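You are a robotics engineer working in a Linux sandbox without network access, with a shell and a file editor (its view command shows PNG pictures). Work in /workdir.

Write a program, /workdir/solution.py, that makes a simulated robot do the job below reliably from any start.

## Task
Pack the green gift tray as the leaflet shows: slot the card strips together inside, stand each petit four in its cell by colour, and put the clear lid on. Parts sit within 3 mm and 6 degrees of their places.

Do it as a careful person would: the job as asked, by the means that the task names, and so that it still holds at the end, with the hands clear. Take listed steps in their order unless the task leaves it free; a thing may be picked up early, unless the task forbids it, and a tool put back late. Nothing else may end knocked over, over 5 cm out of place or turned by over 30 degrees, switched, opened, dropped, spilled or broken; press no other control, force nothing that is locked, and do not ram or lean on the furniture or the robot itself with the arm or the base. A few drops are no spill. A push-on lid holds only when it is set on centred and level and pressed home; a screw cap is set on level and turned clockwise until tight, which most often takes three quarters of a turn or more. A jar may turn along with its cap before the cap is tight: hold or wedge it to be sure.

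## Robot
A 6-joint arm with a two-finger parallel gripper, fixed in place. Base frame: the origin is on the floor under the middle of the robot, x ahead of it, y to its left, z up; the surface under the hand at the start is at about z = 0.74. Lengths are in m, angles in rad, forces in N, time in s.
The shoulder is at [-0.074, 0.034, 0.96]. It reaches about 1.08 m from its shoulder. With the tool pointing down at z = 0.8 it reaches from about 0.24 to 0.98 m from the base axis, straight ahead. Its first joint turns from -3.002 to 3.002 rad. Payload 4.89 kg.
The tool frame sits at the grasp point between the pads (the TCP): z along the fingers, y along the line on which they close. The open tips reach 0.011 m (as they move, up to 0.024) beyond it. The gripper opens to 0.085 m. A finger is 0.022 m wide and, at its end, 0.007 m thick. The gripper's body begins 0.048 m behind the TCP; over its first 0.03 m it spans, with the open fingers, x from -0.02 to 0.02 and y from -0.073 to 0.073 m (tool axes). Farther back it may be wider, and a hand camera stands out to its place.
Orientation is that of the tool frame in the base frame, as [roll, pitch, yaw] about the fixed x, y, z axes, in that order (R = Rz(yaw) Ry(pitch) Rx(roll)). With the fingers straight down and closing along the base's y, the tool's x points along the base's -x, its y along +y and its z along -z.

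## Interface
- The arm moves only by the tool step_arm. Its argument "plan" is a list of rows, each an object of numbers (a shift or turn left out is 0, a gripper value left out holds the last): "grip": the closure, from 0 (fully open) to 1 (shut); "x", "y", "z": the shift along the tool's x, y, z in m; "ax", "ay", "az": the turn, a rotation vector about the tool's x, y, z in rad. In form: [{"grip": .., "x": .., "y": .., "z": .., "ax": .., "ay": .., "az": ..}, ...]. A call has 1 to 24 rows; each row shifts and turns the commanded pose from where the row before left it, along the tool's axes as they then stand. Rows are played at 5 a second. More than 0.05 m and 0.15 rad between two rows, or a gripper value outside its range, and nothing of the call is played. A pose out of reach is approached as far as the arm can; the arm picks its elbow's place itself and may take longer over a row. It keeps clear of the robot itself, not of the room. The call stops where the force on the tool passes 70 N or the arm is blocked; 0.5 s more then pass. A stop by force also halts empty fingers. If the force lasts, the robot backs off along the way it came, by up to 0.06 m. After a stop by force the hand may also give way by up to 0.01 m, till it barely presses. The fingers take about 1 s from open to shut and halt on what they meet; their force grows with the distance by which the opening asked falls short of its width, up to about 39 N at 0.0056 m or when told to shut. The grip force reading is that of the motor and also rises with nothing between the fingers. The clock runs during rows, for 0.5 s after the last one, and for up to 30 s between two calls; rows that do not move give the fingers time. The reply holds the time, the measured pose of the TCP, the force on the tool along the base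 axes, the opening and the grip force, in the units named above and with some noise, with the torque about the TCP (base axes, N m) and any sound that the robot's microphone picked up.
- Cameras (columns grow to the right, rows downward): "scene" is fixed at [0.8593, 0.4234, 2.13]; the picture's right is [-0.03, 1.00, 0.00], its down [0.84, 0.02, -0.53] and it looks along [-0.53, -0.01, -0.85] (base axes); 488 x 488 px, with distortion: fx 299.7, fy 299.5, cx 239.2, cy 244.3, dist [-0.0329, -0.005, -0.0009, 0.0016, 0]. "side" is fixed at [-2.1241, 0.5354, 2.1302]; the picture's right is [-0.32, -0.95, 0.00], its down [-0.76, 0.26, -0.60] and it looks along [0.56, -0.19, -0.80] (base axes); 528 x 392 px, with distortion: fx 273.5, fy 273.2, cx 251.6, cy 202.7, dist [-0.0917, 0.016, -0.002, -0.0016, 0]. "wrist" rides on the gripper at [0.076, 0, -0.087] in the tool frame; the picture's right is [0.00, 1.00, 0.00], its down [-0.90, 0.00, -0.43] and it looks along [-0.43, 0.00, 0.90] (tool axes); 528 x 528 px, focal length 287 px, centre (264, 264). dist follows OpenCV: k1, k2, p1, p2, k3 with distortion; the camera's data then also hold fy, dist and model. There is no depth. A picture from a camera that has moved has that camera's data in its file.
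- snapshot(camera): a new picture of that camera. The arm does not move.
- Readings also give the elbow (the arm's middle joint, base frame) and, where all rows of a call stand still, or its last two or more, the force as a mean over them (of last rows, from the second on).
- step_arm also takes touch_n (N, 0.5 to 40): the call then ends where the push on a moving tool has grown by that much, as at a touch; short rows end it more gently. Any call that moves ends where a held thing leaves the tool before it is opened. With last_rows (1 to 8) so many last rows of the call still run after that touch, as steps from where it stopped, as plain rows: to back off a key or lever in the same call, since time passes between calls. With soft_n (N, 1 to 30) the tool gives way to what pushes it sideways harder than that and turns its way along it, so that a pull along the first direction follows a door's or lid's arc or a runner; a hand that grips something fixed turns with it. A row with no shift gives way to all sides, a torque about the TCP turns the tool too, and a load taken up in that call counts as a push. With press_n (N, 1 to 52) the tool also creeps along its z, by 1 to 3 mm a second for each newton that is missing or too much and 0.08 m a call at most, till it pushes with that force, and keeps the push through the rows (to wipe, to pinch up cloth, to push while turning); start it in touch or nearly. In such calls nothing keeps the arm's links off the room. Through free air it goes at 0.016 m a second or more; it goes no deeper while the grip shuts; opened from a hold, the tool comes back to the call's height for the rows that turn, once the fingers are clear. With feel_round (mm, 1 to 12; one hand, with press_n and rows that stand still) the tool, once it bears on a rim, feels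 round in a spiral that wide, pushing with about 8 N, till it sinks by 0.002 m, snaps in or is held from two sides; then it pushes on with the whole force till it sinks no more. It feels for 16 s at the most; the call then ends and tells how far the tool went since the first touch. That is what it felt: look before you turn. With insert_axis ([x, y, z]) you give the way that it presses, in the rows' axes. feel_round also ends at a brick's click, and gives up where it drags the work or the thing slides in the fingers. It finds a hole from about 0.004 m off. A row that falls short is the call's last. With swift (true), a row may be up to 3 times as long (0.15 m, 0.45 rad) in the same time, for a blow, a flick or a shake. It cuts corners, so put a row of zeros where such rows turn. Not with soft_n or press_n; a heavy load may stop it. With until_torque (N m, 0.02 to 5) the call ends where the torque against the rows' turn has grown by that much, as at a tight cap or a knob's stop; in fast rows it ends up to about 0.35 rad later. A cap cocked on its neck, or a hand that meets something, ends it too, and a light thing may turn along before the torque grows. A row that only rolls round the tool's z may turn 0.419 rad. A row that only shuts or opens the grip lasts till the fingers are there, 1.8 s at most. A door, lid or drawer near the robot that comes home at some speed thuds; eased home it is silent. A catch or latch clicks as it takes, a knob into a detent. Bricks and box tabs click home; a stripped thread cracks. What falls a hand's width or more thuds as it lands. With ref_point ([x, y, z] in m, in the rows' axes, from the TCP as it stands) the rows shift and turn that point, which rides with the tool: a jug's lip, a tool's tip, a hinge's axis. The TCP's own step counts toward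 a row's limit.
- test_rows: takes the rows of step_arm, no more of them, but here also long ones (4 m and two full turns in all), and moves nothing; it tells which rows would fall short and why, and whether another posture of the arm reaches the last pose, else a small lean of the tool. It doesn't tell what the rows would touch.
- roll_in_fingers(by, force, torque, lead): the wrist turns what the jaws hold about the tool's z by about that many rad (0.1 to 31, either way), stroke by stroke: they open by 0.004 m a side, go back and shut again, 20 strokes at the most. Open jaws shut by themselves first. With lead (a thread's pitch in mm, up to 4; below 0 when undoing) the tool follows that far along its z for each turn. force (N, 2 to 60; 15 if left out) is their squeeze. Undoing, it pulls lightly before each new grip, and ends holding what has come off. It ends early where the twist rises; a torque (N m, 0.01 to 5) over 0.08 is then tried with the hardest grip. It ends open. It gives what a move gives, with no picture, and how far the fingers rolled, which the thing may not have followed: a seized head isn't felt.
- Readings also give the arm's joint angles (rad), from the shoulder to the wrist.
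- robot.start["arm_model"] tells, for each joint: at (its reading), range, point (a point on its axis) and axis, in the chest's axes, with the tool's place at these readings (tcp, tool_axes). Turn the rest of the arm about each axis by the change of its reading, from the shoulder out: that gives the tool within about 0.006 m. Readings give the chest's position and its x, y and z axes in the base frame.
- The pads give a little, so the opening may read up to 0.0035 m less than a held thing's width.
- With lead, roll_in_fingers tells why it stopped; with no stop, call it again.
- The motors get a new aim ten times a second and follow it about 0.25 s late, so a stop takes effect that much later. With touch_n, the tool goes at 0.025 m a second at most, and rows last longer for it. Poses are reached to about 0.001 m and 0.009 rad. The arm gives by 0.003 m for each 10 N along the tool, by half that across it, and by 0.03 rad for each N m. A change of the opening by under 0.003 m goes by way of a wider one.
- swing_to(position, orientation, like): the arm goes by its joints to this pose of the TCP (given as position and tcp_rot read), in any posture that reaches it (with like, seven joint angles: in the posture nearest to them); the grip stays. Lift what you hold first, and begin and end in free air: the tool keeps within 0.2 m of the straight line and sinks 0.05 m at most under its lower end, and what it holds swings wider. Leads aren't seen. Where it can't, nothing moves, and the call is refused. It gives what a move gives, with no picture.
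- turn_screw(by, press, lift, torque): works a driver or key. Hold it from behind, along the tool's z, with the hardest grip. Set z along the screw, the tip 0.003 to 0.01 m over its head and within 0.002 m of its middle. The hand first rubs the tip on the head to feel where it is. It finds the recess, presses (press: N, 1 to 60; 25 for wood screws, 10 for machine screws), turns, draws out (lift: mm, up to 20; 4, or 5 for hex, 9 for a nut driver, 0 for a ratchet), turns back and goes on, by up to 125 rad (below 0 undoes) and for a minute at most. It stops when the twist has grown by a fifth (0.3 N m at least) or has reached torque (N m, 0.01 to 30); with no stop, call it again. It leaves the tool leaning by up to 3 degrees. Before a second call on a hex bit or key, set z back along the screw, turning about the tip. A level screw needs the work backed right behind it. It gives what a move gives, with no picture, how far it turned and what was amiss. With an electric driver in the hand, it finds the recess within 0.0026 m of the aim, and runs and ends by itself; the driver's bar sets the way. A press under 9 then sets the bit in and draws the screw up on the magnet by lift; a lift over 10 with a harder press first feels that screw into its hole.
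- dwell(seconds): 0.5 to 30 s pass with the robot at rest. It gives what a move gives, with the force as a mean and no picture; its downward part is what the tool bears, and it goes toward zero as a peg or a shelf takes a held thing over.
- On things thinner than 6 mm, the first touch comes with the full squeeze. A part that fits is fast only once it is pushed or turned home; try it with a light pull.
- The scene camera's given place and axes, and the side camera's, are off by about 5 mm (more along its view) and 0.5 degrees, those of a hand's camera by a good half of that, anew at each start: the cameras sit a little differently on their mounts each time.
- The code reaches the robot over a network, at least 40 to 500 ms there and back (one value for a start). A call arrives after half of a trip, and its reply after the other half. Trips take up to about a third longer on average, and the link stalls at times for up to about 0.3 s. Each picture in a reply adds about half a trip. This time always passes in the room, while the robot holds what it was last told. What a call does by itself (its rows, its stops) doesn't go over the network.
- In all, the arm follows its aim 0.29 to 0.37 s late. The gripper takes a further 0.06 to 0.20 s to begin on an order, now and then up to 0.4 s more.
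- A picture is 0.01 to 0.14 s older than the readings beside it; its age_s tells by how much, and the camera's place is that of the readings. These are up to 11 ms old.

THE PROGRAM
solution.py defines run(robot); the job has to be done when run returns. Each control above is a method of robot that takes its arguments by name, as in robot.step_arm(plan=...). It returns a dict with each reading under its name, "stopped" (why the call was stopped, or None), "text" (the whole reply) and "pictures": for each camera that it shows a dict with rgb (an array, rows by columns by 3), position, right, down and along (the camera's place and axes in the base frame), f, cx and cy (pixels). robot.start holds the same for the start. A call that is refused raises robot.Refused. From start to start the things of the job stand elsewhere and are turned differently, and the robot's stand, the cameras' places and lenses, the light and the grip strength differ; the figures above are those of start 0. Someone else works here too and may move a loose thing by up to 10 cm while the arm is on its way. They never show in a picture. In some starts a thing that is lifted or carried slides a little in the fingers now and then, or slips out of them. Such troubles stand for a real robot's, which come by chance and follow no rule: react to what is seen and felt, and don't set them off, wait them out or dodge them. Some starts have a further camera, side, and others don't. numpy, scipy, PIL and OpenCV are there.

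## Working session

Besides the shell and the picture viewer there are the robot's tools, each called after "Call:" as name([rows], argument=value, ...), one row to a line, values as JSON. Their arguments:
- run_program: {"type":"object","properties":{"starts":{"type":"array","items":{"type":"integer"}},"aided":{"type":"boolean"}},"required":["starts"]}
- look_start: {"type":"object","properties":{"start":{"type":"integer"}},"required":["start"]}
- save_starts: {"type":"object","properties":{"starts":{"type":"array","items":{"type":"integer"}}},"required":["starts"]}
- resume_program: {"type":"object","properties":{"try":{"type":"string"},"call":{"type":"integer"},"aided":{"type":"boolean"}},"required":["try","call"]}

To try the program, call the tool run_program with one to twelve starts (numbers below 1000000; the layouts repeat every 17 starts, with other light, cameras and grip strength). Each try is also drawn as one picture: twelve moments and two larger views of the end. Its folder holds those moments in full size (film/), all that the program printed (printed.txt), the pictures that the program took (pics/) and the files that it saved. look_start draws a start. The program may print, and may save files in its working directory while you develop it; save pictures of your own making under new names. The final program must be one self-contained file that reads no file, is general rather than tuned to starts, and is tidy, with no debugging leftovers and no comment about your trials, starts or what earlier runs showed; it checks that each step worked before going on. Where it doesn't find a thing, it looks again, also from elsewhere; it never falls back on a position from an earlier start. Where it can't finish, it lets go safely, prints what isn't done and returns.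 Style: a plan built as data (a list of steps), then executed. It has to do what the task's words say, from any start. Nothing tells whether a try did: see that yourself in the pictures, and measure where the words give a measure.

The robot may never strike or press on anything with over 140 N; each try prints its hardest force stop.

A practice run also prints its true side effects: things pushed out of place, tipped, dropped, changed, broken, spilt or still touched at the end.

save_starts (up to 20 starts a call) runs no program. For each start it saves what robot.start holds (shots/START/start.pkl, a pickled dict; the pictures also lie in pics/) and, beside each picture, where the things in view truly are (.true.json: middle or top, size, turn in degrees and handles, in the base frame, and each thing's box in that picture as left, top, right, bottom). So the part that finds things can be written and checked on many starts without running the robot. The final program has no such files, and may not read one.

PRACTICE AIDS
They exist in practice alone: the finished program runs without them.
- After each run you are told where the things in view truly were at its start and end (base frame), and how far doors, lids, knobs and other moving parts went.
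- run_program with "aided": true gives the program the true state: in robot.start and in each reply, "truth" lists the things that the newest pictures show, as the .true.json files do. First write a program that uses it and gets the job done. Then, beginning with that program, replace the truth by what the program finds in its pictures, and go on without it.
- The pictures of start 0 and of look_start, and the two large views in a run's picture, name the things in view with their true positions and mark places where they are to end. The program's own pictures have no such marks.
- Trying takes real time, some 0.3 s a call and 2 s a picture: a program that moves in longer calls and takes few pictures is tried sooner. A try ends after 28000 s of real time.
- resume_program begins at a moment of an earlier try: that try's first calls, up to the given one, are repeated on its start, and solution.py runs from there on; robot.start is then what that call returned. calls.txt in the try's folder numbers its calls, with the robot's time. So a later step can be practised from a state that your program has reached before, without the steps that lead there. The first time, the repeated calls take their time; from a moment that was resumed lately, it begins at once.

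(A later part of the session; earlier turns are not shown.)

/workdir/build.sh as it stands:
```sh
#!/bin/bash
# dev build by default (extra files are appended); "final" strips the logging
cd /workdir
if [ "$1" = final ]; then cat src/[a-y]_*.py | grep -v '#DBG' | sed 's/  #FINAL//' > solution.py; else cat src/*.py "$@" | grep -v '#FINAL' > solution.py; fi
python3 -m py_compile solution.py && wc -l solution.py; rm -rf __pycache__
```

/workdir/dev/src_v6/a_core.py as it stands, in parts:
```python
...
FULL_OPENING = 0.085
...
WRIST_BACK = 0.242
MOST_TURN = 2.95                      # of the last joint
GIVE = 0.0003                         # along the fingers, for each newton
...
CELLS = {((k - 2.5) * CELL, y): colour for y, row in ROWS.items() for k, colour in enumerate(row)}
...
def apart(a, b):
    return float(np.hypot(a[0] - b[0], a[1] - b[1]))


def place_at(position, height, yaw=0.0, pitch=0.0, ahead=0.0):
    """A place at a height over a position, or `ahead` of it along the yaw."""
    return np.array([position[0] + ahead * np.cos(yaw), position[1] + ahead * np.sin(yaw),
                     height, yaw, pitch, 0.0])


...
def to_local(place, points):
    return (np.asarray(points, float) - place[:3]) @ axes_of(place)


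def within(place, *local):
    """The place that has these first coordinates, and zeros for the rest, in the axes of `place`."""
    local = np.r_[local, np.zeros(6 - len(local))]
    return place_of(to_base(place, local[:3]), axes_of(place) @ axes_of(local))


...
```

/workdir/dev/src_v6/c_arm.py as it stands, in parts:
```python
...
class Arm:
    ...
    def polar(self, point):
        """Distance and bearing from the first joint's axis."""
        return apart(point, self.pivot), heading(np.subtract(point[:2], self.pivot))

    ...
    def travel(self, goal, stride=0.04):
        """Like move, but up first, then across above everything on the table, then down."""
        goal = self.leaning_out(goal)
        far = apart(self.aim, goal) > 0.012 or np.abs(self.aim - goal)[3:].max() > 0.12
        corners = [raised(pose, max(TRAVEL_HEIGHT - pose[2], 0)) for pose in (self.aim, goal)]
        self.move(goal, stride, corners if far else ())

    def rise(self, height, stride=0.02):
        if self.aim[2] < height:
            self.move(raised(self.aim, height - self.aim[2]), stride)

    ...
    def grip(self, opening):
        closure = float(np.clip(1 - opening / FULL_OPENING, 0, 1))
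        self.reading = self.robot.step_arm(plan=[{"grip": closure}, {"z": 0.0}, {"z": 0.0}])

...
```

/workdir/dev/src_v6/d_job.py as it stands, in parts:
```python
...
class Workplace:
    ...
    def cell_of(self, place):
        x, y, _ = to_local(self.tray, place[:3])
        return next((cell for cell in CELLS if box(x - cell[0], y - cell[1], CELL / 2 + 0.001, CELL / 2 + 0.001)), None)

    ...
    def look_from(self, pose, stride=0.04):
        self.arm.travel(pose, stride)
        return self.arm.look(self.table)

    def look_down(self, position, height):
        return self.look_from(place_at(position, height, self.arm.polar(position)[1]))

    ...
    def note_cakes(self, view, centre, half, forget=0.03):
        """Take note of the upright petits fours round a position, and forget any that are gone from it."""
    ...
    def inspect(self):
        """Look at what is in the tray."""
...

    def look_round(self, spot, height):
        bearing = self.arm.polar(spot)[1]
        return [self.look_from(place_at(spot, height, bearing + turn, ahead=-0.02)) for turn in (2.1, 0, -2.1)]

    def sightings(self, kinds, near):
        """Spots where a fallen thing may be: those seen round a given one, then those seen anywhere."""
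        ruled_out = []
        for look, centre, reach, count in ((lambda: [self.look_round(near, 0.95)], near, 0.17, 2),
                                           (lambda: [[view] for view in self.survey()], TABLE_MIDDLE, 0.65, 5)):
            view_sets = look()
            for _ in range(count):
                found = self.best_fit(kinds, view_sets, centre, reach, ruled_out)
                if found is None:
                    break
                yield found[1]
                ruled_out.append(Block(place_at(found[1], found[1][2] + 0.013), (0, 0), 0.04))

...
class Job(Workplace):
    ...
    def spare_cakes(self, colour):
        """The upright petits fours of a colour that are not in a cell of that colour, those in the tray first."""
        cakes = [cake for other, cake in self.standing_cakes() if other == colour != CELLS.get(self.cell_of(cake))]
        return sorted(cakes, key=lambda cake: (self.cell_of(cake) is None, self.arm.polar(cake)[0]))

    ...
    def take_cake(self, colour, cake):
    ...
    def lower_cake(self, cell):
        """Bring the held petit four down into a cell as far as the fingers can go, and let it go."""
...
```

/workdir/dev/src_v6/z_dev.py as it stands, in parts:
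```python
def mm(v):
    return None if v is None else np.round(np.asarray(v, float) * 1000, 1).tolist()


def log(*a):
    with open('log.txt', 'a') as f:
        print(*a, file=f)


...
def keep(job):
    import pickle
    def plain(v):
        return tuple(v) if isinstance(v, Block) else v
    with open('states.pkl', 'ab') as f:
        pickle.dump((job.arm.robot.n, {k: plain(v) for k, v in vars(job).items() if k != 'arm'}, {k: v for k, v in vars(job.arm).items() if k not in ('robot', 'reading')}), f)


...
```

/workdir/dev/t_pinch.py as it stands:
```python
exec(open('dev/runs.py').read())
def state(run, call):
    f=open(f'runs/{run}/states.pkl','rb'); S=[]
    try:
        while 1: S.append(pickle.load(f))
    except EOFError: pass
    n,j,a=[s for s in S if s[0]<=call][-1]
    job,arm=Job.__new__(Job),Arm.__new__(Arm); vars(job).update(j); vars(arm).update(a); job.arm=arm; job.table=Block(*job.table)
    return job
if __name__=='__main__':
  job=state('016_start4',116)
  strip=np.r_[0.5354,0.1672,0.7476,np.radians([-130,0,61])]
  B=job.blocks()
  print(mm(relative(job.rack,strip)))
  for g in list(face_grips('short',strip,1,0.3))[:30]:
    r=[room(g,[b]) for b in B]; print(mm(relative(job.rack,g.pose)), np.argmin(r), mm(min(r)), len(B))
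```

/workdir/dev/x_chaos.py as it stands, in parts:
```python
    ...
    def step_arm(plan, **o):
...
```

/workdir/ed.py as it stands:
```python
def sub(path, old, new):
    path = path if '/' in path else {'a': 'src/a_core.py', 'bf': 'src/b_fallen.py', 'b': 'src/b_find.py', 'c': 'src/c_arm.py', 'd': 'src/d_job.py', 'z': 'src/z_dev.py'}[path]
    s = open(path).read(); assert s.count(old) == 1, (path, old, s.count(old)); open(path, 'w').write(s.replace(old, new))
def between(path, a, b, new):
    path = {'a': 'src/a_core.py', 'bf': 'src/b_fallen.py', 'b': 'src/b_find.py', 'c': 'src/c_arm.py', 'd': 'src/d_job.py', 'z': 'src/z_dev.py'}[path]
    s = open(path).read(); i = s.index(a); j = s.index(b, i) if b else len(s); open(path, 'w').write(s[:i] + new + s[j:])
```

```bash
cd /workdir && ./pv.py 4 400 039_start10:209-215 303-309 039_start2:433-439 467-473 && cat src/b_fallen.py
```

```text
# ---------------------------------------------------------------- things that have fallen
# A fallen thing's place is its middle, with z toward what should be its top. Its "body" is a set
# of points on it, with their normals and the layer of evidence that each is scored on.


def strip_body(kind):
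    """Both faces of a strip (layer 0), its upper and lower edge (1), and a margin round the faces (2)."""
    half, high = STRIP_LENGTH[kind] / 2, STRIP_HEIGHT / 2
    along = np.linspace(-1, 1, 96 if kind == "short" else 144) * (half - 0.0005)
    face = [(x, (k % 6 / 2.5 - 1) * (high - 0.001), 0) for k, x in enumerate(along)]
    face += [(x, side * (high + 0.0015), 2) for x in along[3::6] for side in (-1, 1)]
    face += [(side * (half + 0.0015), z, 2) for z in np.linspace(-high, high, 8) for side in (-1, 1)]
    parts = [((x, side * STRIP_THICKNESS / 2, z), (0, side, 0), layer) for x, z, layer in face for side in (-1, 1)]
    parts += [((x, 0, side * high), side * UP, 1) for x in along[1::3] for side in (-1, 1)]
    return tuple(np.array(column) for column in zip(*parts))


def cake_body():
    """A petit four's icing (layer 0), paper cup (1), piping (2) and the icing between the piping (3)."""
    def circle(radius, z, count, normal, layer):
        out = [np.array([np.cos(a), np.sin(a), 0]) for a in np.linspace(0, 2 * np.pi, count, endpoint=False)]
        return [(radius * o + (z - CAKE_HEIGHT / 2) * UP, o if normal is None else normal, layer) for o in out]

    parts = [circle(0.0155, z / 1000, 28, None, 0) for z in (13.5, 17.2, 21, 24.7, 28.5)]
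    parts += [circle(0.0157, z / 1000, 28, None, 1) for z in (1, 4.5, 7.5, 10.5)]
    parts += [circle(radius / 1000, 0, count, -UP, 1) for radius, count in ((4, 8), (9, 18), (13.5, 28))]
    parts += [circle(radius / 1000, 0.0303, count, UP, 3) for radius, count in ((6.5, 14), (13, 24))]
    parts += [circle(0.002, 0.0325, 6, UP, 2), circle(RING_RADIUS, CAKE_HEIGHT, 20, UP, 2)]
    return tuple(np.array(column) for column in zip(*sum(parts, [])))


def evidence(view, kind, known):
    """For each layer of a thing's body, how each pixel speaks for or against it; 0 on known things."""
    free = view.on_table.copy()
    for block in known:
        ring = [np.sign(way) * block.half + way * (block.radius + 0.001) for way in
                (np.array([np.cos(a), np.sin(a)]) for a in np.linspace(0.3, 0.3 + 2 * np.pi, 13))]
        corners = [(*xy, z) for xy in ring for z in (0, -STRIP_HEIGHT - 0.004 * (kind in CAKE_COLOURS))]
        cv2.fillConvexPoly(free, cv2.convexHull(view.project(to_base(block.place, corners)).astype(np.int32)), 0)
    card, wall = view.mask("card"), view.mask("wall")
    if kind in STRIP_LENGTH:
        level = cv2.GaussianBlur(np.log(view.rgb + 10), (0, 0), 0.7)
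        ridge = cv2.morphologyEx(level, cv2.MORPH_TOPHAT, cv2.getStructuringElement(cv2.MORPH_ELLIPSE, (9, 9)))
        shaded = np.maximum(wall, view.against_table[2] < 0.6)
        layers = [2 * card - 1 + shaded, card * (0.7 + np.tanh(ridge.max(2) / 0.3)) - 0.5, -2 * card]
    else:
        icing, cup = view.mask(kind), view.mask("brown")
        piping = {"brown": card, "pink": view.mask("red"), "green": cup}[kind]
        against = (1 - np.maximum.reduce([card, wall, icing, cup, piping]))
        between = np.minimum(icing, 1 - piping)
        layers = [icing - against, cup - against, 2 * piping - against, between - 26 / 19 * piping - against]
    return np.stack([cv2.GaussianBlur(layer, (0, 0), 0.8) * free for layer in layers])


def agreement(views, evidences, body, places):
    """For each place: the evidence on a body there, averaged over the body as the views see it."""
    points, normals, layer = body
    axes = axes_of(places).transpose(0, 2, 1)
    points, normals = places[:, None, :3] + points @ axes, normals @ axes
    total = 0
    for view, layers in zip(views, evidences):
        rays = view.at - points
        facing = np.maximum((rays * normals).sum(-1) / np.linalg.norm(rays, axis=-1), 0)
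        column, row = np.moveaxis(np.clip(view.project(points) + 0.5, 0, len(view.rgb) - 1).astype(int), 2, 0)
        total = total + (facing * layers[layer, row, column]).mean(1)
    return total / len(views)


def evolve(score, places, spread, chance):
    """The best place, and its score, found by scattering round ever fewer of the best ones so far."""
    for round_ in range(45):
        scores = np.concatenate([score(part) for part in np.array_split(places, len(places) // 300 + 1)])
        best = places[np.argsort(-scores)[:max(60 - 3 * round_, 4)]]
        brood = np.repeat(best, 360 // len(best), 0)
        change = chance.normal(0, spread, brood.shape) * (chance.random(brood.shape) < 0.4)
        change *= 0.03 ** chance.random((len(brood), 1))
        axes = Rotation.from_euler("ZYX", brood[:, 3:])
        turned = axes * Rotation.from_rotvec(change[:, 3:])
        places = np.r_[best, np.c_[brood[:, :3] + axes.apply(change[:, :3]), turned.as_euler("ZYX")]]
    return best[0], scores.max()


def fit_fallen(views, kind, known, centre, reach):
    """The likeliest place of a thing that is none of the known ones, and how well it agrees."""
    evidences = [evidence(view, kind, known) for view in views]
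    plane, step, is_strip = place_at(centre, TABLE + 0.02), 0.002, kind in STRIP_LENGTH
    signs = np.max([mosaic([view], lambda _: layers[:2].max(0), plane, (reach, reach), step)
                    for view, layers in zip(views, evidences)], 0)
    spots = np.argwhere(cv2.blur(signs, (1, 1) if is_strip else (7, 7)) > 0.35)[:, ::-1] - len(signs) // 2
    if not len(spots):
        return plane, 0.0
    chance, count = np.random.default_rng(0), 12000
    places = np.c_[plane[:2] + step * spots[chance.integers(len(spots), size=count)],
                   TABLE + chance.uniform(0, 0.05, count), Rotation.random(count, chance).as_euler("ZYX")]
    if is_strip:
        length = STRIP_LENGTH[kind]
        places[:, 4] *= 0.03 / length
        body, spread = strip_body(kind), [0.3 * length, 0.01, 0.01, 0.4, 0.02 / length, 0.02 / length]
    else:
        body, spread = cake_body(), np.repeat((0.01, 0.7), 3)
    lowest = TABLE + (0 if is_strip else 0.014)
    place, score = evolve(lambda q: agreement(views, evidences, body, q) - 10 * np.maximum(lowest - q[:, 2], 0),
                          places, spread, chance)
    return (right_way_up(views, kind, place) if is_strip else place), score


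def right_way_up(views, kind, strip):
    """The strip's place, turned over if need be so that its slots open on the proper edge."""
    slots = [0.0] if kind == "short" else [x for other, x in STRIPS if other == "short"]
    points = np.array([[(x + shift, 0, z if kind == "long" else -z) for x in slots for z in np.linspace(0.004, 0.012, 5)]
                       for shift in np.linspace(-0.009, 0.009, 19)])

    def contrast(way):
        """How much the slots stand out from the card beside them; a strip seldom lands standing on its head."""
        levels = [sample(np.log(view.rgb[..., 2] + 10), view.project(to_base(way, points))).mean(1) for view in views]
        marks = np.mean([np.abs(level[4:-4] - (level[:-8] + level[8:]) / 2) for level in levels], 0)
        log('slots', round(marks.max(), 3), axes_of(way)[2, 2].round(2))  #DBG
        return marks.max() + 0.03 * axes_of(way)[2, 2]

    return max(strip, within(strip, 0, 0, 0, 0, 0, np.pi), key=contrast)
```

View /workdir/v/a.png

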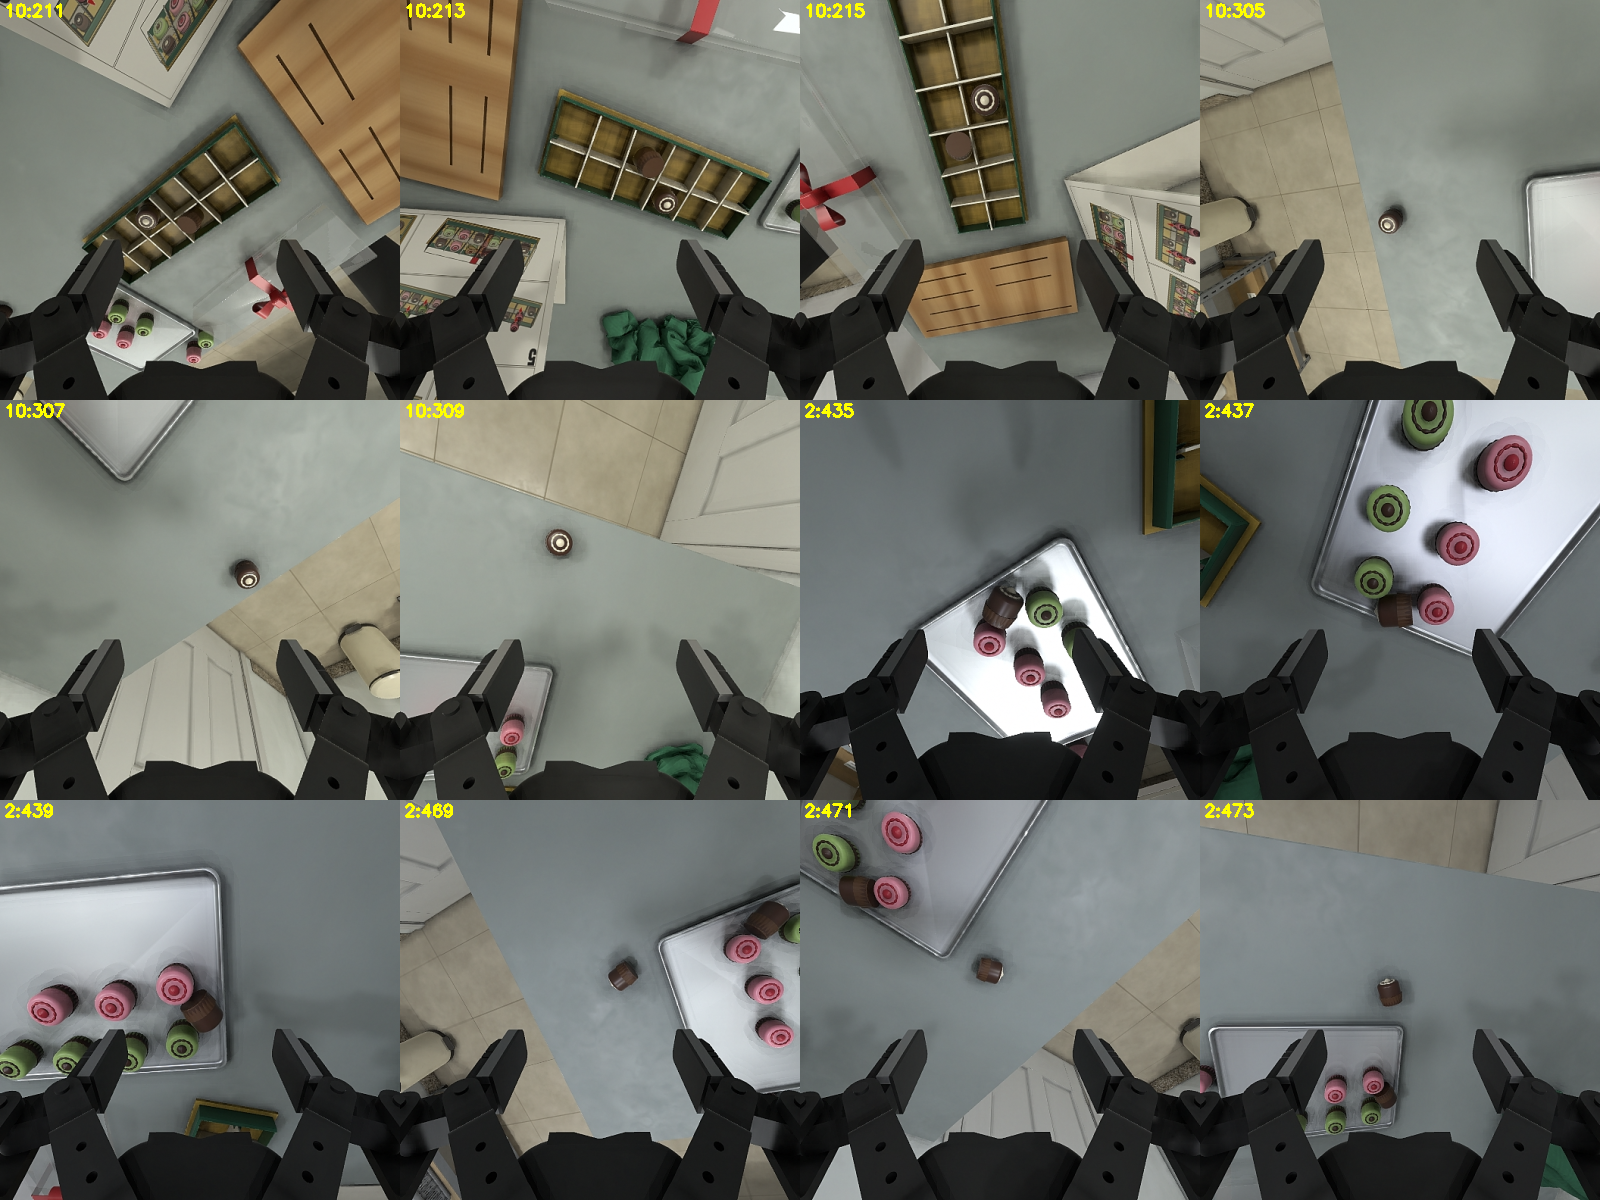

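```bash
cd /workdir && python3 - <<'EOF'
import pickle
for run,calls,c in (('039_start10',(215,),(0.336,0.54)),('039_start12',(184,222),(0.346,0.527)),('039_start2',(232,439,473,290,315),None)):
  f=open(f'runs/{run}/truth.pkl','rb')
  while True:
    try: n,t=pickle.load(f)
    except EOFError: break
    if n in calls:
        for x in t:
            if 'petit' in x['name'] and x.get('tilt',0)>5: print(run,n,x)
EOF
sed -n 150,262p src/a_core.py; head -1 dev/t_pinch.py; grep -n "class Run" -A32 dev/*.py | cut -d- -f3- | head -40
```

```text
039_start10 215 {'name': 'brown chocolate petit four', 'centre': [0.339, 0.531, 0.761], 'size': [0.033, 0.033, 0.035], 'yaw': 81.0, 'tilt': 158, 'foot_top_z': [0.737, 0.785]}
039_start12 184 {'name': 'brown chocolate petit four', 'centre': [0.35, 0.524, 0.76], 'size': [0.033, 0.033, 0.035], 'yaw': -132.0, 'tilt': 91, 'foot_top_z': [0.737, 0.784]}
039_start12 222 {'name': 'brown chocolate petit four', 'centre': [0.353, 0.529, 0.76], 'size': [0.033, 0.033, 0.035], 'yaw': -139.0, 'tilt': 91, 'foot_top_z': [0.742, 0.779]}
039_start2 232 {'name': 'brown chocolate petit four', 'centre': [0.495, 0.637, 0.76], 'size': [0.033, 0.033, 0.035], 'yaw': -155.0, 'tilt': 91, 'foot_top_z': [0.739, 0.782]}
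039_start2 290 {'name': 'brown chocolate petit four', 'centre': [0.679, 0.285, 0.77], 'size': [0.033, 0.033, 0.035], 'yaw': 49.0, 'tilt': 91, 'foot_top_z': [0.749, 0.79]}
039_start2 315 {'name': 'brown chocolate petit four', 'centre': [0.68, 0.283, 0.771], 'size': [0.033, 0.033, 0.035], 'yaw': -25.0, 'tilt': 180, 'foot_top_z': [0.754, 0.789]}
039_start2 473 {'name': 'brown chocolate petit four', 'centre': [0.22, 0.922, 0.756], 'size': [0.033, 0.033, 0.035], 'yaw': 67.0, 'tilt': 91, 'foot_top_z': [0.736, 0.776]}
039_start2 473 {'name': 'brown chocolate petit four', 'centre': [0.349, 0.802, 0.76], 'size': [0.033, 0.033, 0.035], 'yaw': 75.0, 'tilt': 91, 'foot_top_z': [0.741, 0.78]}

@lru_cache(maxsize=None)
def clear_of_hand(opening_mm, size, focal):
    """1 for the pixels that the gripper does not cover at this opening."""
    half, tip = opening_mm / 2000, tip_reach(opening_mm / 1000)
    pad = [(x, y, z) for x in (-0.012, 0.012) for y, z in (
        (half - 0.0005, tip + 0.001), (half + 0.0085, tip + 0.001),
        (half + 0.016, tip - 0.02), (half - 0.0005, tip - 0.04))]
    link = [(x, y, z) for x in (-0.021, 0.021) for y, z in (
        (half + 0.002, tip - 0.04), (half + 0.03, tip - 0.038),
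        (half + 0.002, -0.06), (0.075, -0.06))]
    clear = np.ones((size, size), np.uint8)
    clear[int(0.89 * size):] = 0
    for part in (pad, link):
        for side in (-1, 1):
            q = (np.array(part) * [1, side, 1] - CAMERA_AT) @ CAMERA_AXES
            outline = size / 2 + focal * q[:, :2] / q[:, 2:]
            cv2.fillConvexPoly(clear, cv2.convexHull(outline.astype(np.int32)), 0)
    clear[:3] = clear[:, :3] = clear[:, -3:] = 0
    return clear.astype(np.float32)


def sample(image, pixels):
    return map_coordinates(image, [pixels[..., 1], pixels[..., 0]], order=1, mode="nearest")


class View:
    """One picture of the wrist camera, with the camera's and the tool's pose."""

    def __init__(self, picture, opening, offset, mount, table=None):
        self.rgb, self.table = picture["rgb"].astype(np.float32), table
        self.focal = picture["f"]
        self.middle = np.array([picture["cx"], picture["cy"]]) - 0.5
        self.given_axes = Rotation.from_matrix(
            np.stack([picture["right"], picture["down"], picture["along"]], 1)).as_matrix()
        self.given_at = np.array(picture["position"]) - offset
        tool = self.given_axes @ CAMERA_AXES.T
        self.pose = place_of(self.given_at - tool @ CAMERA_AT, tool @ TOOL_AXES)
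        self.clear = clear_of_hand(round(opening * 1000), len(self.rgb), self.focal)
        self.set_mount(mount)

    def set_mount(self, mount):
        """Correct the camera's pose by its shift and turn on the mount."""
        self.at = self.given_at + self.given_axes @ mount[:3]
        self.axes = self.given_axes @ Rotation.from_rotvec(mount[3:]).as_matrix()

    def project(self, points):
        q = (points - self.at) @ self.axes
        return self.middle + self.focal * q[..., :2] / np.maximum(q[..., 2:], 1e-3)

    def sees(self, pixels):
        return sample(self.clear, pixels) > 0.99

    def from_above(self, image, place, half, step):
        """`image` on the xy plane of `place` (columns along its x), and where it is seen."""
        x, y = (np.arange(-n, n + 1) * step for n in np.round(np.divide(half, step)).astype(int))
        grid = np.stack([*np.meshgrid(x, y), np.zeros((len(y), len(x)))], -1)
        pixels = self.project(to_base(place, grid)).astype(np.float32)
        seen = cv2.remap(self.clear, pixels, None, cv2.INTER_LINEAR) > 0.99
        return cv2.remap(image, pixels, None, cv2.INTER_LINEAR), seen

    @cached_property
    def tint(self):
        """Log ratios red/green and blue/green, and the green level."""
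        r, g, b = np.moveaxis(cv2.GaussianBlur(self.rgb, (0, 0), 0.8) + 2, -1, 0)
        return np.log(r / g), np.log(b / g), g

    @cached_property
    def on_table(self):
        """1 for the pixels that show the table's working area or what lies on it."""
        rows, columns = np.indices(self.clear.shape)
        rays = np.dstack([columns - self.middle[0], rows - self.middle[1], 0 * rows + self.focal]) @ self.axes.T
        spots = self.at + rays * (TABLE - self.at[2]) / np.minimum(rays[..., 2:], -1)
        return self.clear * (covers(self.table, spots) & ~covers(leaflet_stand(self.table), spots))

    @cached_property
    def against_table(self):
        """The tint relative to the grey table top."""
        r, b, g = self.tint
        grey = (np.abs(r) < 0.16) & (np.abs(b) < 0.16) & (g > 55) & (self.on_table > 0)
        if grey.mean() < 0.01:
            return r, b, g / 120
        return r - np.median(r[grey]), b - np.median(b[grey]), g / np.median(g[grey])

    def mask(self, colour):
        if colour in SHADES:
            return SHADES[colour](*self.against_table).astype(np.float32)
        return COLOURS[colour](*self.tint).astype(np.float32)


COLOURS = {
    "gold": lambda r, b, g: (b < -0.25) & (r > 0) & (r < -0.6 * b) & (g > 25),
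    "vivid": lambda r, b, g: (np.hypot(r, b) > 0.27) & (r > -0.28) & (r < 0.75) & ~(COLOURS["wood"](r, b, g) & (g > 70)),
    "wall": lambda r, b, g: (r < -0.28) & (b < -0.2),
    "wood": lambda r, b, g: (b < -0.24) & (r > -0.43 * b) & (r < -0.95 * b) & (g > 40),
    "red": lambda r, b, g: (r > 0.75) & (b < 0.4),
    "pink": lambda r, b, g: (r > 0.22) & (b > -0.03) & (g > 30),
    "green": lambda r, b, g: (r < -0.03) & (r > -0.42) & (b < -0.3) & (b < 1.5 * r) & (g > 45),
}
SHADES = {
    "card": lambda r, b, g: (r - b > 0.09) & (r - b < 0.5) & (r > 0.02) & (r < 0.22) & (b < 0) & (g > 0.6),
    "brown": lambda r, b, g: (r > 0.15) & (r < 0.8) & (b > -0.75 * r) & (b < 0.1) & (g < 0.7),
}


def edge_search(image, pixels, normals, reach):
    """Distance along each normal to the steepest rise within `reach` pixels, and its slope."""
    along = np.arange(-reach - 2, reach + 2.01, 0.5)
    across = normals[:, ::-1] * [-1, 1]
    probe = (pixels[:, None, None] + normals[:, None, None] * along[:, None, None]
             + across[:, None, None] * np.arange(-2, 3)[:, None])
    slope = 2 * gaussian_filter1d(sample(image, probe).mean(2), 1.2, axis=1, order=1)
    rows, k = np.arange(len(pixels)), np.argmax(slope[:, 4:-4], 1) + 4
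exec(open('dev/runs.py').read())
dev/runs.py:9:class Run:
    def __init__(s,name):
        s.name=name; s.P=pics(name); s.L=open(f'runs/{name}/log.txt').read().split('\n')
        o=[l for l in s.L if l.startswith('offset')]
        if o: s.off=np.array(eval(o[0][7:]))/1e3
        else:
            d=pickle.load(open(f'runs/{name}/start.pkl','rb')); p=json.load(open(f'runs/{name}/pics/000_wrist.json'))
            s.off=np.array(p['position'])-Rotation.from_euler('xyz',d['tcp_rot']).as_matrix()@CAMERA_AT-d['position']
        s.mount=np.zeros(6); s.w={}; s.notes=[]; w=0.085; n=0
        for l in s.L:
            m=re.match(r'  #(\d+) ',l)
            if m:
                n=int(m.group(1)); k=re.search(r' w (-?[\d.]+) ',l)
                if k: w=float(k.group(1))
                s.w[n]=w
            else: s.notes.append((n,l))
            if l.startswith('mount'):
                a=re.findall(r'\[[^\]]*\]',l); s.mount=np.array(eval(a[0]))/1e3; s.tray=np.array(eval(a[1]))/1e3
    def view(s,n):
        f=s.P[n]; p=json.load(open(f[:-3]+'json')); p['rgb']=cv2.imread(f)[:,:,::-1]
        return View(p,s.w[n],s.off,s.mount)
    def after(s,n,k=0): return [m for m in s.P if m>n][k]
```

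```bash
cd /workdir && grep -n "^def \|^# ---" src/b_find.py; sed -n '/^def find_cakes/,/^def find_lid/p' src/b_find.py
```

```text
3:# ---------------------------------------------------------------- the card strips
5:def rack_shapes(x, y):
10:def find_rack(views, centre, half):
18:def match_rack(view, rack, reach):
24:def fit_rack(view, rack):
31:def find_table(views, rack):
47:def card_lines(view, place, half, step):
56:def find_strips(view, rack):
75:def peak(values):
82:def fit_line(view, strip, half, leeway):
99:def fit_end(view, strip, kind):
113:# ---------------------------------------------------------------- the petits fours
115:def summits(score, least, step):
125:def find_cakes(view, plane, half):
149:def fit_ring(views, colour, cake, height_spread, tilt_spread=FIXED):
166:def read_cells(view, tray):
181:# ---------------------------------------------------------------- the lid
183:def ribbon_shapes(x, y):
188:def find_lid(views, centre, half):
196:def match_lid(view, lid, reach):
204:def fit_lid(views, lid, height_spread, turn_spread, tilt_spread=FIXED):
def find_cakes(view, plane, half):
    """Upright petits fours with their tops near a plane, by the ring and dot: colours and rough places."""
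    step = 0.001
    radius = np.hypot(*np.mgrid[-13:14, -13:14]) * step
    disc = share((radius < 0.0132).astype(np.float32))
    pattern = ((radius < 0.0044) | (np.abs(radius - RING_RADIUS) < 0.001)).astype(np.float32)
    pattern = cv2.GaussianBlur(pattern, (0, 0), 1.0)
    pattern = pattern - (pattern * disc).sum()
    pattern *= disc / np.sqrt((pattern ** 2 * disc).sum())

    def mean(image):
        return cv2.filter2D(view.from_above(image, plane, half, step)[0], -1, disc)

    level, seen = view.from_above(np.log(view.rgb[..., 1] + 10), plane, half, step)
    level -= level.mean()
    spread = cv2.filter2D(level ** 2, -1, disc) - cv2.filter2D(level, -1, disc) ** 2
    match = cv2.filter2D(level, -1, pattern) / np.sqrt(np.maximum(spread, 0) + 0.05 ** 2)
    match *= cv2.filter2D(seen.astype(np.float32), -1, disc, borderType=cv2.BORDER_CONSTANT) > 0.97
    pink, green = mean(view.mask("pink")), mean(view.mask("green"))
    scores = {"pink": -match * (pink > 0.6), "green": -match * (green > 0.35), "brown": 0.8 * match * (green < 0.2)}
    return [(colour, within(plane, *spot))
            for colour, score in scores.items() for spot in summits(score, 0.4, step)]


def fit_ring(views, colour, cake, height_spread, tilt_spread=FIXED):
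    """A petit four's exact place from close views of its ring, or None."""
    angle = np.linspace(0, 2 * np.pi, 36, endpoint=False)
    out = np.stack([np.cos(angle), np.sin(angle), 0 * angle], 1)
    tangents = np.cross(UP, out)
    outline = (np.r_[out * (RING_RADIUS - 0.001), out * (RING_RADIUS + 0.001)],
               np.r_[tangents, tangents], np.r_[out, -out])

    def match(view, place, reach):
        return Edges(view, view.rgb[..., 1] * (1 if colour == "brown" else -1), place, *outline, reach)

    cake, points, agreed = fit_outline(views, match, cake, [0.01, 0.01, height_spread, FIXED, tilt_spread, FIXED],
                                       (3, 3, 2))
    fit_ring.last = agreed  #DBG
    return cake if agreed > 0.5 and len(points) > 30 * len(views) else None


def read_cells(view, tray):
    """The cells that are not empty: the colour and offset of what stands there, or None for anything else."""
    tops, cells = raised(tray, FLOOR + CAKE_HEIGHT), {}
    found = find_cakes(view, tops, TRAY_HALF + 0.015)
    for cell in CELLS:
        gold, _ = view.from_above(view.mask("gold"), within(tops, *cell, -CAKE_HEIGHT / 2), (0.006, 0.006), 0.001)
        if gold.mean() < 0.6:
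            cells[cell] = None
        for colour, rough in found:
            cake = fit_ring([view], colour, rough, FIXED) if apart(rough, within(tops, *cell)) < 0.012 else None
            if cake is not None:
                cells[cell] = colour, to_local(tray, cake[:3])[:2] - cell
    return cells


# ---------------------------------------------------------------- the lid

def ribbon_shapes(x, y):
    cross = box(x, y, *RIBBON_HALF) | box(x, y, *BOW_HALF)
    return [share(cross) - 2 * share(box(x, y, 0.07, 0.075) & ~cross)]


def find_lid(views, centre, half):
```

```bash
cd /workdir && grep -E '^  #474' runs/039_start2/log.txt | cut -c1-400; cat > /tmp/e1.py <<'EOF'
from ed import *
between('d','    def look_round','    def sightings','''    def look_round(self, spot, height, ahead=-0.02):
        """Views of a spot from three sides, with the hand upright."""
        arm, views = self.arm, []
        for turn in (2.1, 0, -2.1):
            pose = place_at(spot, height, arm.polar(spot)[1] + turn, ahead=ahead)
            distance, bearing = arm.polar(pose)
            pose[:2] = place_at(arm.pivot, 0, bearing, ahead=min(distance, UPRIGHT_REACH))[:2]
            views.append(self.look_from(pose))
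        return views

''')
sub('a','''MOST_TURN = 2.95 ''','''UPRIGHT_REACH = 0.86                  # from the first joint's axis, with the fingers straight down
MOST_TURN = 2.95 ''')
EOF
python3 /tmp/e1.py; cat > dev/x_drops.py <<'EOF'
import pickle
def true_cakes(job, near, h=1.0):
    job.arm.travel(place_at(near, h, job.arm.polar(near)[1], ahead=-0.03))
    return [t for t in job.arm.robot.snapshot(camera='wrist')['truth'] if 'petit' in t['name']]
def STOP(job):
    if len(job.slotted) < 6: return False
    if 'ran' in globals(): return True
    globals()['ran'] = 1
    arm = job.arm; rng = np.random.default_rng(int(job.tray[0] * 1e5))
    seen = []
    cells = list(CELLS); rng.shuffle(cells)
    for i, cell in enumerate(cells):
        cell = tuple(cell); colour = CELLS[cell]
        try:
            arm.rise(0.85)
            if not job.spare_cakes(colour): continue
            job.take_cake(colour, [c for c in job.spare_cakes(colour)][-1 if job.cell_of(job.spare_cakes(colour)[0]) else 0])
            if i in (0, 1, 5) and cell not in job.cells:
                job.lower_cake(cell); job.inspect(); continue
            u = rng.random()
            if u < 0.7: target = within(job.tray, rng.uniform(-0.14, 0.14), rng.choice([-0.024, 0.024]) + rng.normal(0, 0.008))
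            elif u < 0.88 and job.loose: target = job.loose[rng.integers(len(job.loose))][1] + np.r_[rng.normal(0, 0.02, 2), 0, 0, 0, 0]
            else: target = within(job.lid, rng.uniform(-0.1, 0.1), rng.uniform(-0.06, 0.06))
            if arm.polar(target)[0] > 0.85: target = within(job.tray, 0.05, 0.02)
            b = arm.polar(target)[1]; v = rng.choice([0, 0.015, 0.03])
            z = rng.choice([0.83, 0.85, 0.865]) if u < 0.7 else 0.865
            p = within(place_at(target, z, b), 0, 4 * v)
            arm.travel(p); before = true_cakes(job, target, 0.95); arm.travel(p)
            rows = [{'y': -float(v)} for _ in range(6)]; rows[2]['grip'] = 0.4
            arm.reading = arm.robot.step_arm(plan=rows); arm.aim = within(p, 0, -6 * v); job.held = None
            if arm.reading['stopped']: arm.aim = arm.pose
            arm.grip(FULL_OPENING)
            new = [t for t in true_cakes(job, target, 0.98) if colour in t['name'] and all(apart(t['centre'], s['centre']) > 0.012 or s['centre'][2] > 0.8 or colour not in s['name'] for s in before)]
            if not new: log('lost'); continue
            t = min(new, key=lambda t: apart(t['centre'], target)); spot = np.array(t['centre']) + np.r_[rng.normal(0, 0.004, 2), 0]
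            job.inspect(); job.note_cakes(job.look_down(spot, 0.98), spot, 0.25, forget=0.1)
            keep(job); n = arm.robot.n
            log('DROP', n, colour, 'v', v, 'z', z, 'in tray', mm(to_local(job.tray, np.array(t['centre']))), 'tilt', t.get('tilt', 0))
            if t.get('tilt', 0) < 5 and t['centre'][2] < 0.77: continue
            job.look_round(spot + np.r_[rng.normal(0, 0.03, 2), 0], 0.95); job.look_round(spot, 0.85); job.look_round(spot, 0.84, 0.05)
            with open('drops.pkl', 'ab') as f: pickle.dump((n, colour, t, spot), f)
        except (Trouble, arm.robot.Refused) as e:
            log('TROUBLE', e); arm.grip(0.06); job.held = None
            if arm.opening < 0.001: pass
    return True
EOF
./build.sh dev/x_drops.py
```

```text
  #474 t1029.3 n24  [196.7, 918.3, 933.1] [2.997, -0.12, -3.1] F [0.1, -0.7, -0.5] T [0.02, -0.02, -0.01] w 0.0853 0.1 out of reach, approached as far as the arm can: row 7 (row 7: joint 3 at its end (1 is at the shoulder); short by 0.003 m and 0.105 rad)
1901 solution.py
```

Call:
run_program(starts=[10,16,3,7,8,15], aided=true)

```text
start 10: the program ran to its end; ended at 927 s after 467 calls; force stops 0; side effects: gift pistachio on the floor; picture: runs/040_start10/film.png
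truly, at the start (base frame, m): green gift tray middle [0.335, 0.556, 0.752], turned -55.0 degrees; long card strip middle [0.522, 0.251, 0.759], turned 40.0 degrees; short card strip middle [0.388, 0.302, 0.759], turned 40.0 degrees; short card strip middle [0.414, 0.271, 0.759], turned 40.0 degrees; short card strip middle [0.44, 0.24, 0.759], turned 40.0 degrees; short card strip middle [0.496, 0.392, 0.759], turned 40.0 degrees; short card strip middle [0.521, 0.361, 0.759], turned 40.0 degrees; brown chocolate petit four middle [-0.025, 0.682, 0.761], turned -45.0 degrees; pink raspberry petit four middle [0.004, 0.552, 0.757], turned 7.0 degrees; green pistachio petit four middle [0.054, 0.524, 0.757], turned -128.0 degrees; brown chocolate petit four middle [0.018, 0.725, 0.761], turned -45.0 degrees; pink raspberry petit four middle [0.06, 0.682, 0.761], turned -45.0 degrees; green pistachio petit four middle [0.103, 0.64, 0.761], turned -45.0 degrees; green pistachio petit four middle [0.145, 0.682, 0.761], turned -45.0 degrees; pink raspberry petit four middle [0.103, 0.725, 0.761], turned -45.0 degrees; brown chocolate petit four middle [-0.032, 0.963, 0.757], turned -146.0 degrees
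truly, at the end (base frame, m): green gift tray middle [0.34, 0.559, 0.752], turned -55.0 degrees; long card strip middle [0.34, 0.559, 0.757], turned -55.0 degrees; short card strip middle [0.285, 0.638, 0.757], turned 43.0 degrees; short card strip middle [0.313, 0.598, 0.757], turned 35.0 degrees; short card strip middle [0.34, 0.559, 0.757], turned 35.0 degrees; short card strip middle [0.367, 0.52, 0.757], turned 34.0 degrees; short card strip middle [0.395, 0.48, 0.757], turned 35.0 degrees; brown chocolate petit four middle [0.34, 0.55, 0.788], turned -74.0 degrees; pink raspberry petit four middle [0.317, 0.632, 0.761], turned -53.0 degrees; green pistachio petit four middle [-0.686, 1.11, 0.016], turned 112.0 degrees; brown chocolate petit four middle [0.355, 0.515, 0.788], turned -89.0 degrees; pink raspberry petit four middle [0.278, 0.604, 0.761], turned -100.0 degrees; green pistachio petit four middle [0.388, 0.447, 0.761], turned -99.0 degrees; green pistachio petit four middle [0.259, 0.639, 0.76], turned -150.0 degrees; pink raspberry petit four middle [0.133, 0.439, 0.8], turned 1.0 degrees; brown chocolate petit four middle [-0.032, 0.963, 0.757], turned -146.0 degrees
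tries {}

start 16: the program ran to its end; ended at 869 s after 403 calls; force stops 0; side effects: none; picture: runs/040_start16/film.png
truly, at the start (base frame, m): green gift tray middle [0.463, 0.456, 0.752], turned -45.0 degrees; long card strip middle [0.702, 0.178, 0.759], turned 61.0 degrees; short card strip middle [0.558, 0.176, 0.759], turned 61.0 degrees; short card strip middle [0.593, 0.157, 0.759], turned 61.0 degrees; short card strip middle [0.629, 0.138, 0.759], turned 61.0 degrees; short card strip middle [0.625, 0.299, 0.759], turned 61.0 degrees; short card strip middle [0.66, 0.28, 0.759], turned 61.0 degrees; brown chocolate petit four middle [0.054, 0.685, 0.757], turned 41.0 degrees; pink raspberry petit four middle [0.085, 0.547, 0.757], turned 131.0 degrees; green pistachio petit four middle [0.133, 0.489, 0.757], turned -89.0 degrees; brown chocolate petit four middle [0.125, 0.835, 0.757], turned 100.0 degrees; pink raspberry petit four middle [0.22, 0.599, 0.761], turned -45.0 degrees; green pistachio petit four middle [0.262, 0.556, 0.761], turned -45.0 degrees; green pistachio petit four middle [0.305, 0.599, 0.761], turned -45.0 degrees; pink raspberry petit four middle [0.262, 0.641, 0.761], turned -45.0 degrees; brown chocolate petit four middle [0.134, 0.733, 0.757], turned 23.0 degrees
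truly, at the end (base frame, m): green gift tray middle [0.468, 0.458, 0.752], turned -45.0 degrees; long card strip middle [0.468, 0.458, 0.757], turned -45.0 degrees; short card strip middle [0.4, 0.526, 0.757], turned 58.0 degrees; short card strip middle [0.434, 0.492, 0.757], turned 45.0 degrees; short card strip middle [0.468, 0.458, 0.757], turned 59.0 degrees; short card strip middle [0.502, 0.424, 0.757], turned 45.0 degrees; short card strip middle [0.536, 0.39, 0.757], turned 45.0 degrees; brown chocolate petit four middle [0.57, 0.391, 0.761], turned -1.0 degrees; pink raspberry petit four middle [0.399, 0.492, 0.761], turned 90.0 degrees; green pistachio petit four middle [0.471, 0.496, 0.761], turned -111.0 degrees; brown chocolate petit four middle [0.436, 0.532, 0.76], turned 48.0 degrees; pink raspberry petit four middle [0.275, 0.708, 0.761], turned -49.0 degrees; green pistachio petit four middle [0.262, 0.556, 0.761], turned -45.0 degrees; green pistachio petit four middle [0.308, 0.597, 0.761], turned -44.0 degrees; pink raspberry petit four middle [0.428, 0.321, 0.8], turned -156.0 degrees; brown chocolate petit four middle [0.365, 0.525, 0.761], turned -16.0 degrees
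tries {}

start 3: the program ran to its end; ended at 1132 s after 501 calls; force stops 0; side effects: gift pistachio on the floor; picture: runs/040_start3/film.png
truly, at the start (base frame, m): green gift tray middle [0.417, 0.418, 0.752], turned -43.0 degrees; long card strip middle [0.675, 0.165, 0.759], turned 57.0 degrees; short card strip middle [0.532, 0.174, 0.759], turned 57.0 degrees; short card strip middle [0.566, 0.152, 0.759], turned 57.0 degrees; short card strip middle [0.599, 0.131, 0.759], turned 57.0 degrees; short card strip middle [0.609, 0.292, 0.759], turned 57.0 degrees; short card strip middle [0.642, 0.27, 0.759], turned 57.0 degrees; brown chocolate petit four middle [0.081, 0.576, 0.761], turned -45.0 degrees; pink raspberry petit four middle [0.073, 0.491, 0.757], turned 73.0 degrees; green pistachio petit four middle [0.123, 0.446, 0.757], turned -60.0 degrees; brown chocolate petit four middle [0.068, 0.701, 0.757], turned 101.0 degrees; pink raspberry petit four middle [0.166, 0.576, 0.761], turned -45.0 degrees; green pistachio petit four middle [0.18, 0.509, 0.761], turned 167.0 degrees; green pistachio petit four middle [0.251, 0.576, 0.761], turned -45.0 degrees; pink raspberry petit four middle [0.209, 0.619, 0.761], turned -45.0 degrees; brown chocolate petit four middle [0.166, 0.661, 0.761], turned -45.0 degrees
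truly, at the end (base frame, m): green gift tray middle [0.427, 0.425, 0.752], turned -43.0 degrees; long card strip middle [0.427, 0.426, 0.757], turned -43.0 degrees; short card strip middle [0.356, 0.491, 0.757], turned 48.0 degrees; short card strip middle [0.391, 0.459, 0.757], turned 34.0 degrees; short card strip middle [0.426, 0.426, 0.757], turned 51.0 degrees; short card strip middle [0.462, 0.393, 0.757], turned 41.0 degrees; short card strip middle [0.497, 0.36, 0.757], turned 47.0 degrees; brown chocolate petit four middle [0.531, 0.362, 0.761], turned -88.0 degrees; pink raspberry petit four middle [0.371, 0.371, 0.756], turned 114.0 degrees; green pistachio petit four middle [0.356, 0.524, 0.761], turned -93.0 degrees; brown chocolate petit four middle [0.324, 0.489, 0.761], turned 62.0 degrees; pink raspberry petit four middle [0.23, 0.399, 0.8], turned -60.0 degrees; green pistachio petit four middle [0.466, 0.36, 0.76], turned 44.0 degrees; green pistachio petit four middle [0.423, 0.327, 0.756], turned -137.0 degrees; pink raspberry petit four middle [0.387, 0.432, 0.76], turned 38.0 degrees; brown chocolate petit four middle [0.323, 0.563, 0.757], turned -160.0 degrees
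tries {}

start 7: the program ran to its end; ended at 1074 s after 497 calls; force stops 0; side effects: none; picture: runs/040_start7/film.png
truly, at the start (base frame, m): green gift tray middle [0.466, 0.397, 0.752], turned -44.0 degrees; long card strip middle [0.698, 0.1, 0.759], turned 43.0 degrees; short card strip middle [0.562, 0.143, 0.759], turned 43.0 degrees; short card strip middle [0.589, 0.114, 0.759], turned 43.0 degrees; short card strip middle [0.616, 0.085, 0.759], turned 43.0 degrees; short card strip middle [0.664, 0.239, 0.759], turned 43.0 degrees; short card strip middle [0.691, 0.21, 0.759], turned 43.0 degrees; brown chocolate petit four middle [0.012, 0.636, 0.757], turned -90.0 degrees; pink raspberry petit four middle [0.089, 0.472, 0.757], turned -139.0 degrees; green pistachio petit four middle [0.133, 0.419, 0.757], turned 58.0 degrees; brown chocolate petit four middle [0.144, 0.591, 0.761], turned -111.0 degrees; pink raspberry petit four middle [0.192, 0.549, 0.761], turned 0.0 degrees; green pistachio petit four middle [0.222, 0.468, 0.761], turned 47.0 degrees; green pistachio petit four middle [0.286, 0.541, 0.761], turned -45.0 degrees; pink raspberry petit four middle [0.244, 0.583, 0.761], turned -45.0 degrees; brown chocolate petit four middle [0.202, 0.626, 0.761], turned -45.0 degrees
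truly, at the end (base frame, m): green gift tray middle [0.473, 0.402, 0.752], turned -43.0 degrees; long card strip middle [0.473, 0.402, 0.757], turned -43.0 degrees; short card strip middle [0.403, 0.468, 0.757], turned 47.0 degrees; short card strip middle [0.438, 0.435, 0.757], turned 35.0 degrees; short card strip middle [0.473, 0.402, 0.757], turned 49.0 degrees; short card strip middle [0.508, 0.369, 0.757], turned 47.0 degrees; short card strip middle [0.542, 0.336, 0.757], turned 46.0 degrees; brown chocolate petit four middle [0.449, 0.467, 0.762], turned -41.0 degrees; pink raspberry petit four middle [0.171, 0.528, 0.76], turned -146.0 degrees; green pistachio petit four middle [0.506, 0.403, 0.761], turned 27.0 degrees; brown chocolate petit four middle [0.37, 0.466, 0.761], turned -149.0 degrees; pink raspberry petit four middle [0.434, 0.399, 0.76], turned 28.0 degrees; green pistachio petit four middle [0.22, 0.665, 0.76], turned -36.0 degrees; green pistachio petit four middle [0.368, 0.382, 0.757], turned -3.0 degrees; pink raspberry petit four middle [0.403, 0.434, 0.761], turned -69.0 degrees; brown chocolate petit four middle [0.472, 0.367, 0.76], turned -135.0 degrees
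tries {}

start 8: the program ran to its end; ended at 847 s after 458 calls; force stops 0; side effects: none; picture: runs/040_start8/film.png
truly, at the start (base frame, m): green gift tray middle [0.488, 0.473, 0.752], turned -44.0 degrees; long card strip middle [0.677, 0.162, 0.759], turned 34.0 degrees; short card strip middle [0.55, 0.227, 0.759], turned 34.0 degrees; short card strip middle [0.572, 0.194, 0.759], turned 34.0 degrees; short card strip middle [0.594, 0.161, 0.759], turned 34.0 degrees; short card strip middle [0.666, 0.305, 0.759], turned 34.0 degrees; short card strip middle [0.688, 0.272, 0.759], turned 34.0 degrees; brown chocolate petit four middle [0.038, 0.607, 0.757], turned 174.0 degrees; pink raspberry petit four middle [0.092, 0.502, 0.757], turned -38.0 degrees; green pistachio petit four middle [0.177, 0.535, 0.761], turned 75.0 degrees; brown chocolate petit four middle [0.069, 0.727, 0.757], turned -40.0 degrees; pink raspberry petit four middle [0.122, 0.624, 0.761], turned -79.0 degrees; green pistachio petit four middle [0.244, 0.569, 0.761], turned -45.0 degrees; green pistachio petit four middle [0.286, 0.612, 0.761], turned -45.0 degrees; pink raspberry petit four middle [0.244, 0.654, 0.761], turned -45.0 degrees; brown chocolate petit four middle [0.127, 0.802, 0.757], turned -160.0 degrees
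truly, at the end (base frame, m): green gift tray middle [0.495, 0.478, 0.752], turned -44.0 degrees; long card strip middle [0.495, 0.478, 0.757], turned -44.0 degrees; short card strip middle [0.426, 0.543, 0.757], turned 45.0 degrees; short card strip middle [0.46, 0.511, 0.757], turned 48.0 degrees; short card strip middle [0.495, 0.478, 0.757], turned 48.0 degrees; short card strip middle [0.53, 0.444, 0.757], turned 46.0 degrees; short card strip middle [0.565, 0.411, 0.757], turned 46.0 degrees; brown chocolate petit four middle [0.599, 0.412, 0.761], turned 126.0 degrees; pink raspberry petit four middle [0.731, 0.411, 0.756], turned 97.0 degrees; green pistachio petit four middle [0.529, 0.478, 0.761], turned 43.0 degrees; brown chocolate petit four middle [0.488, 0.513, 0.76], turned -144.0 degrees; pink raspberry petit four middle [0.53, 0.41, 0.761], turned -119.0 degrees; green pistachio petit four middle [0.394, 0.55, 0.761], turned -56.0 degrees; green pistachio petit four middle [0.286, 0.612, 0.761], turned -45.0 degrees; pink raspberry petit four middle [0.426, 0.586, 0.76], turned -136.0 degrees; brown chocolate petit four middle [0.465, 0.481, 0.76], turned -124.0 degrees
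tries {}

start 15: the program ran to its end; ended at 1050 s after 516 calls; force stops 0; side effects: none; picture: runs/040_start15/film.png
truly, at the start (base frame, m): green gift tray middle [0.567, 0.143, 0.752], turned -88.0 degrees; long card strip middle [0.495, -0.207, 0.759], turned -11.0 degrees; short card strip middle [0.45, -0.071, 0.759], turned -11.0 degrees; short card strip middle [0.443, -0.11, 0.759], turned -11.0 degrees; short card strip middle [0.435, -0.149, 0.759], turned -11.0 degrees; short card strip middle [0.588, -0.097, 0.759], turned -11.0 degrees; short card strip middle [0.58, -0.137, 0.759], turned -11.0 degrees; brown chocolate petit four middle [0.44, 0.646, 0.757], turned 1.0 degrees; pink raspberry petit four middle [0.362, 0.472, 0.757], turned 58.0 degrees; green pistachio petit four middle [0.333, 0.385, 0.757], turned 94.0 degrees; brown chocolate petit four middle [0.475, 0.522, 0.761], turned 73.0 degrees; pink raspberry petit four middle [0.455, 0.441, 0.761], turned -98.0 degrees; green pistachio petit four middle [0.463, 0.388, 0.761], turned -102.0 degrees; green pistachio petit four middle [0.522, 0.375, 0.761], turned -102.0 degrees; pink raspberry petit four middle [0.534, 0.434, 0.761], turned -102.0 degrees; brown chocolate petit four middle [0.547, 0.493, 0.761], turned -102.0 degrees
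truly, at the end (base frame, m): green gift tray middle [0.576, 0.14, 0.752], turned -88.0 degrees; long card strip middle [0.576, 0.141, 0.757], turned -88.0 degrees; short card strip middle [0.573, 0.237, 0.757], turned 5.0 degrees; short card strip middle [0.574, 0.189, 0.757], turned 4.0 degrees; short card strip middle [0.576, 0.141, 0.757], turned -14.0 degrees; short card strip middle [0.577, 0.093, 0.757], turned 1.0 degrees; short card strip middle [0.579, 0.045, 0.757], turned 19.0 degrees; brown chocolate petit four middle [0.632, 0.499, 0.76], turned 78.0 degrees; pink raspberry petit four middle [0.477, 0.447, 0.761], turned 106.0 degrees; green pistachio petit four middle [0.601, 0.117, 0.761], turned 46.0 degrees; brown chocolate petit four middle [0.557, 0.478, 0.76], turned 55.0 degrees; pink raspberry petit four middle [0.55, 0.065, 0.761], turned -152.0 degrees; green pistachio petit four middle [0.556, 0.018, 0.761], turned -144.0 degrees; green pistachio petit four middle [0.582, 0.44, 0.76], turned 170.0 degrees; pink raspberry petit four middle [0.545, 0.13, 0.76], turned -173.0 degrees; brown chocolate petit four middle [0.6, 0.032, 0.76], turned -159.0 degrees
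tries {}
```

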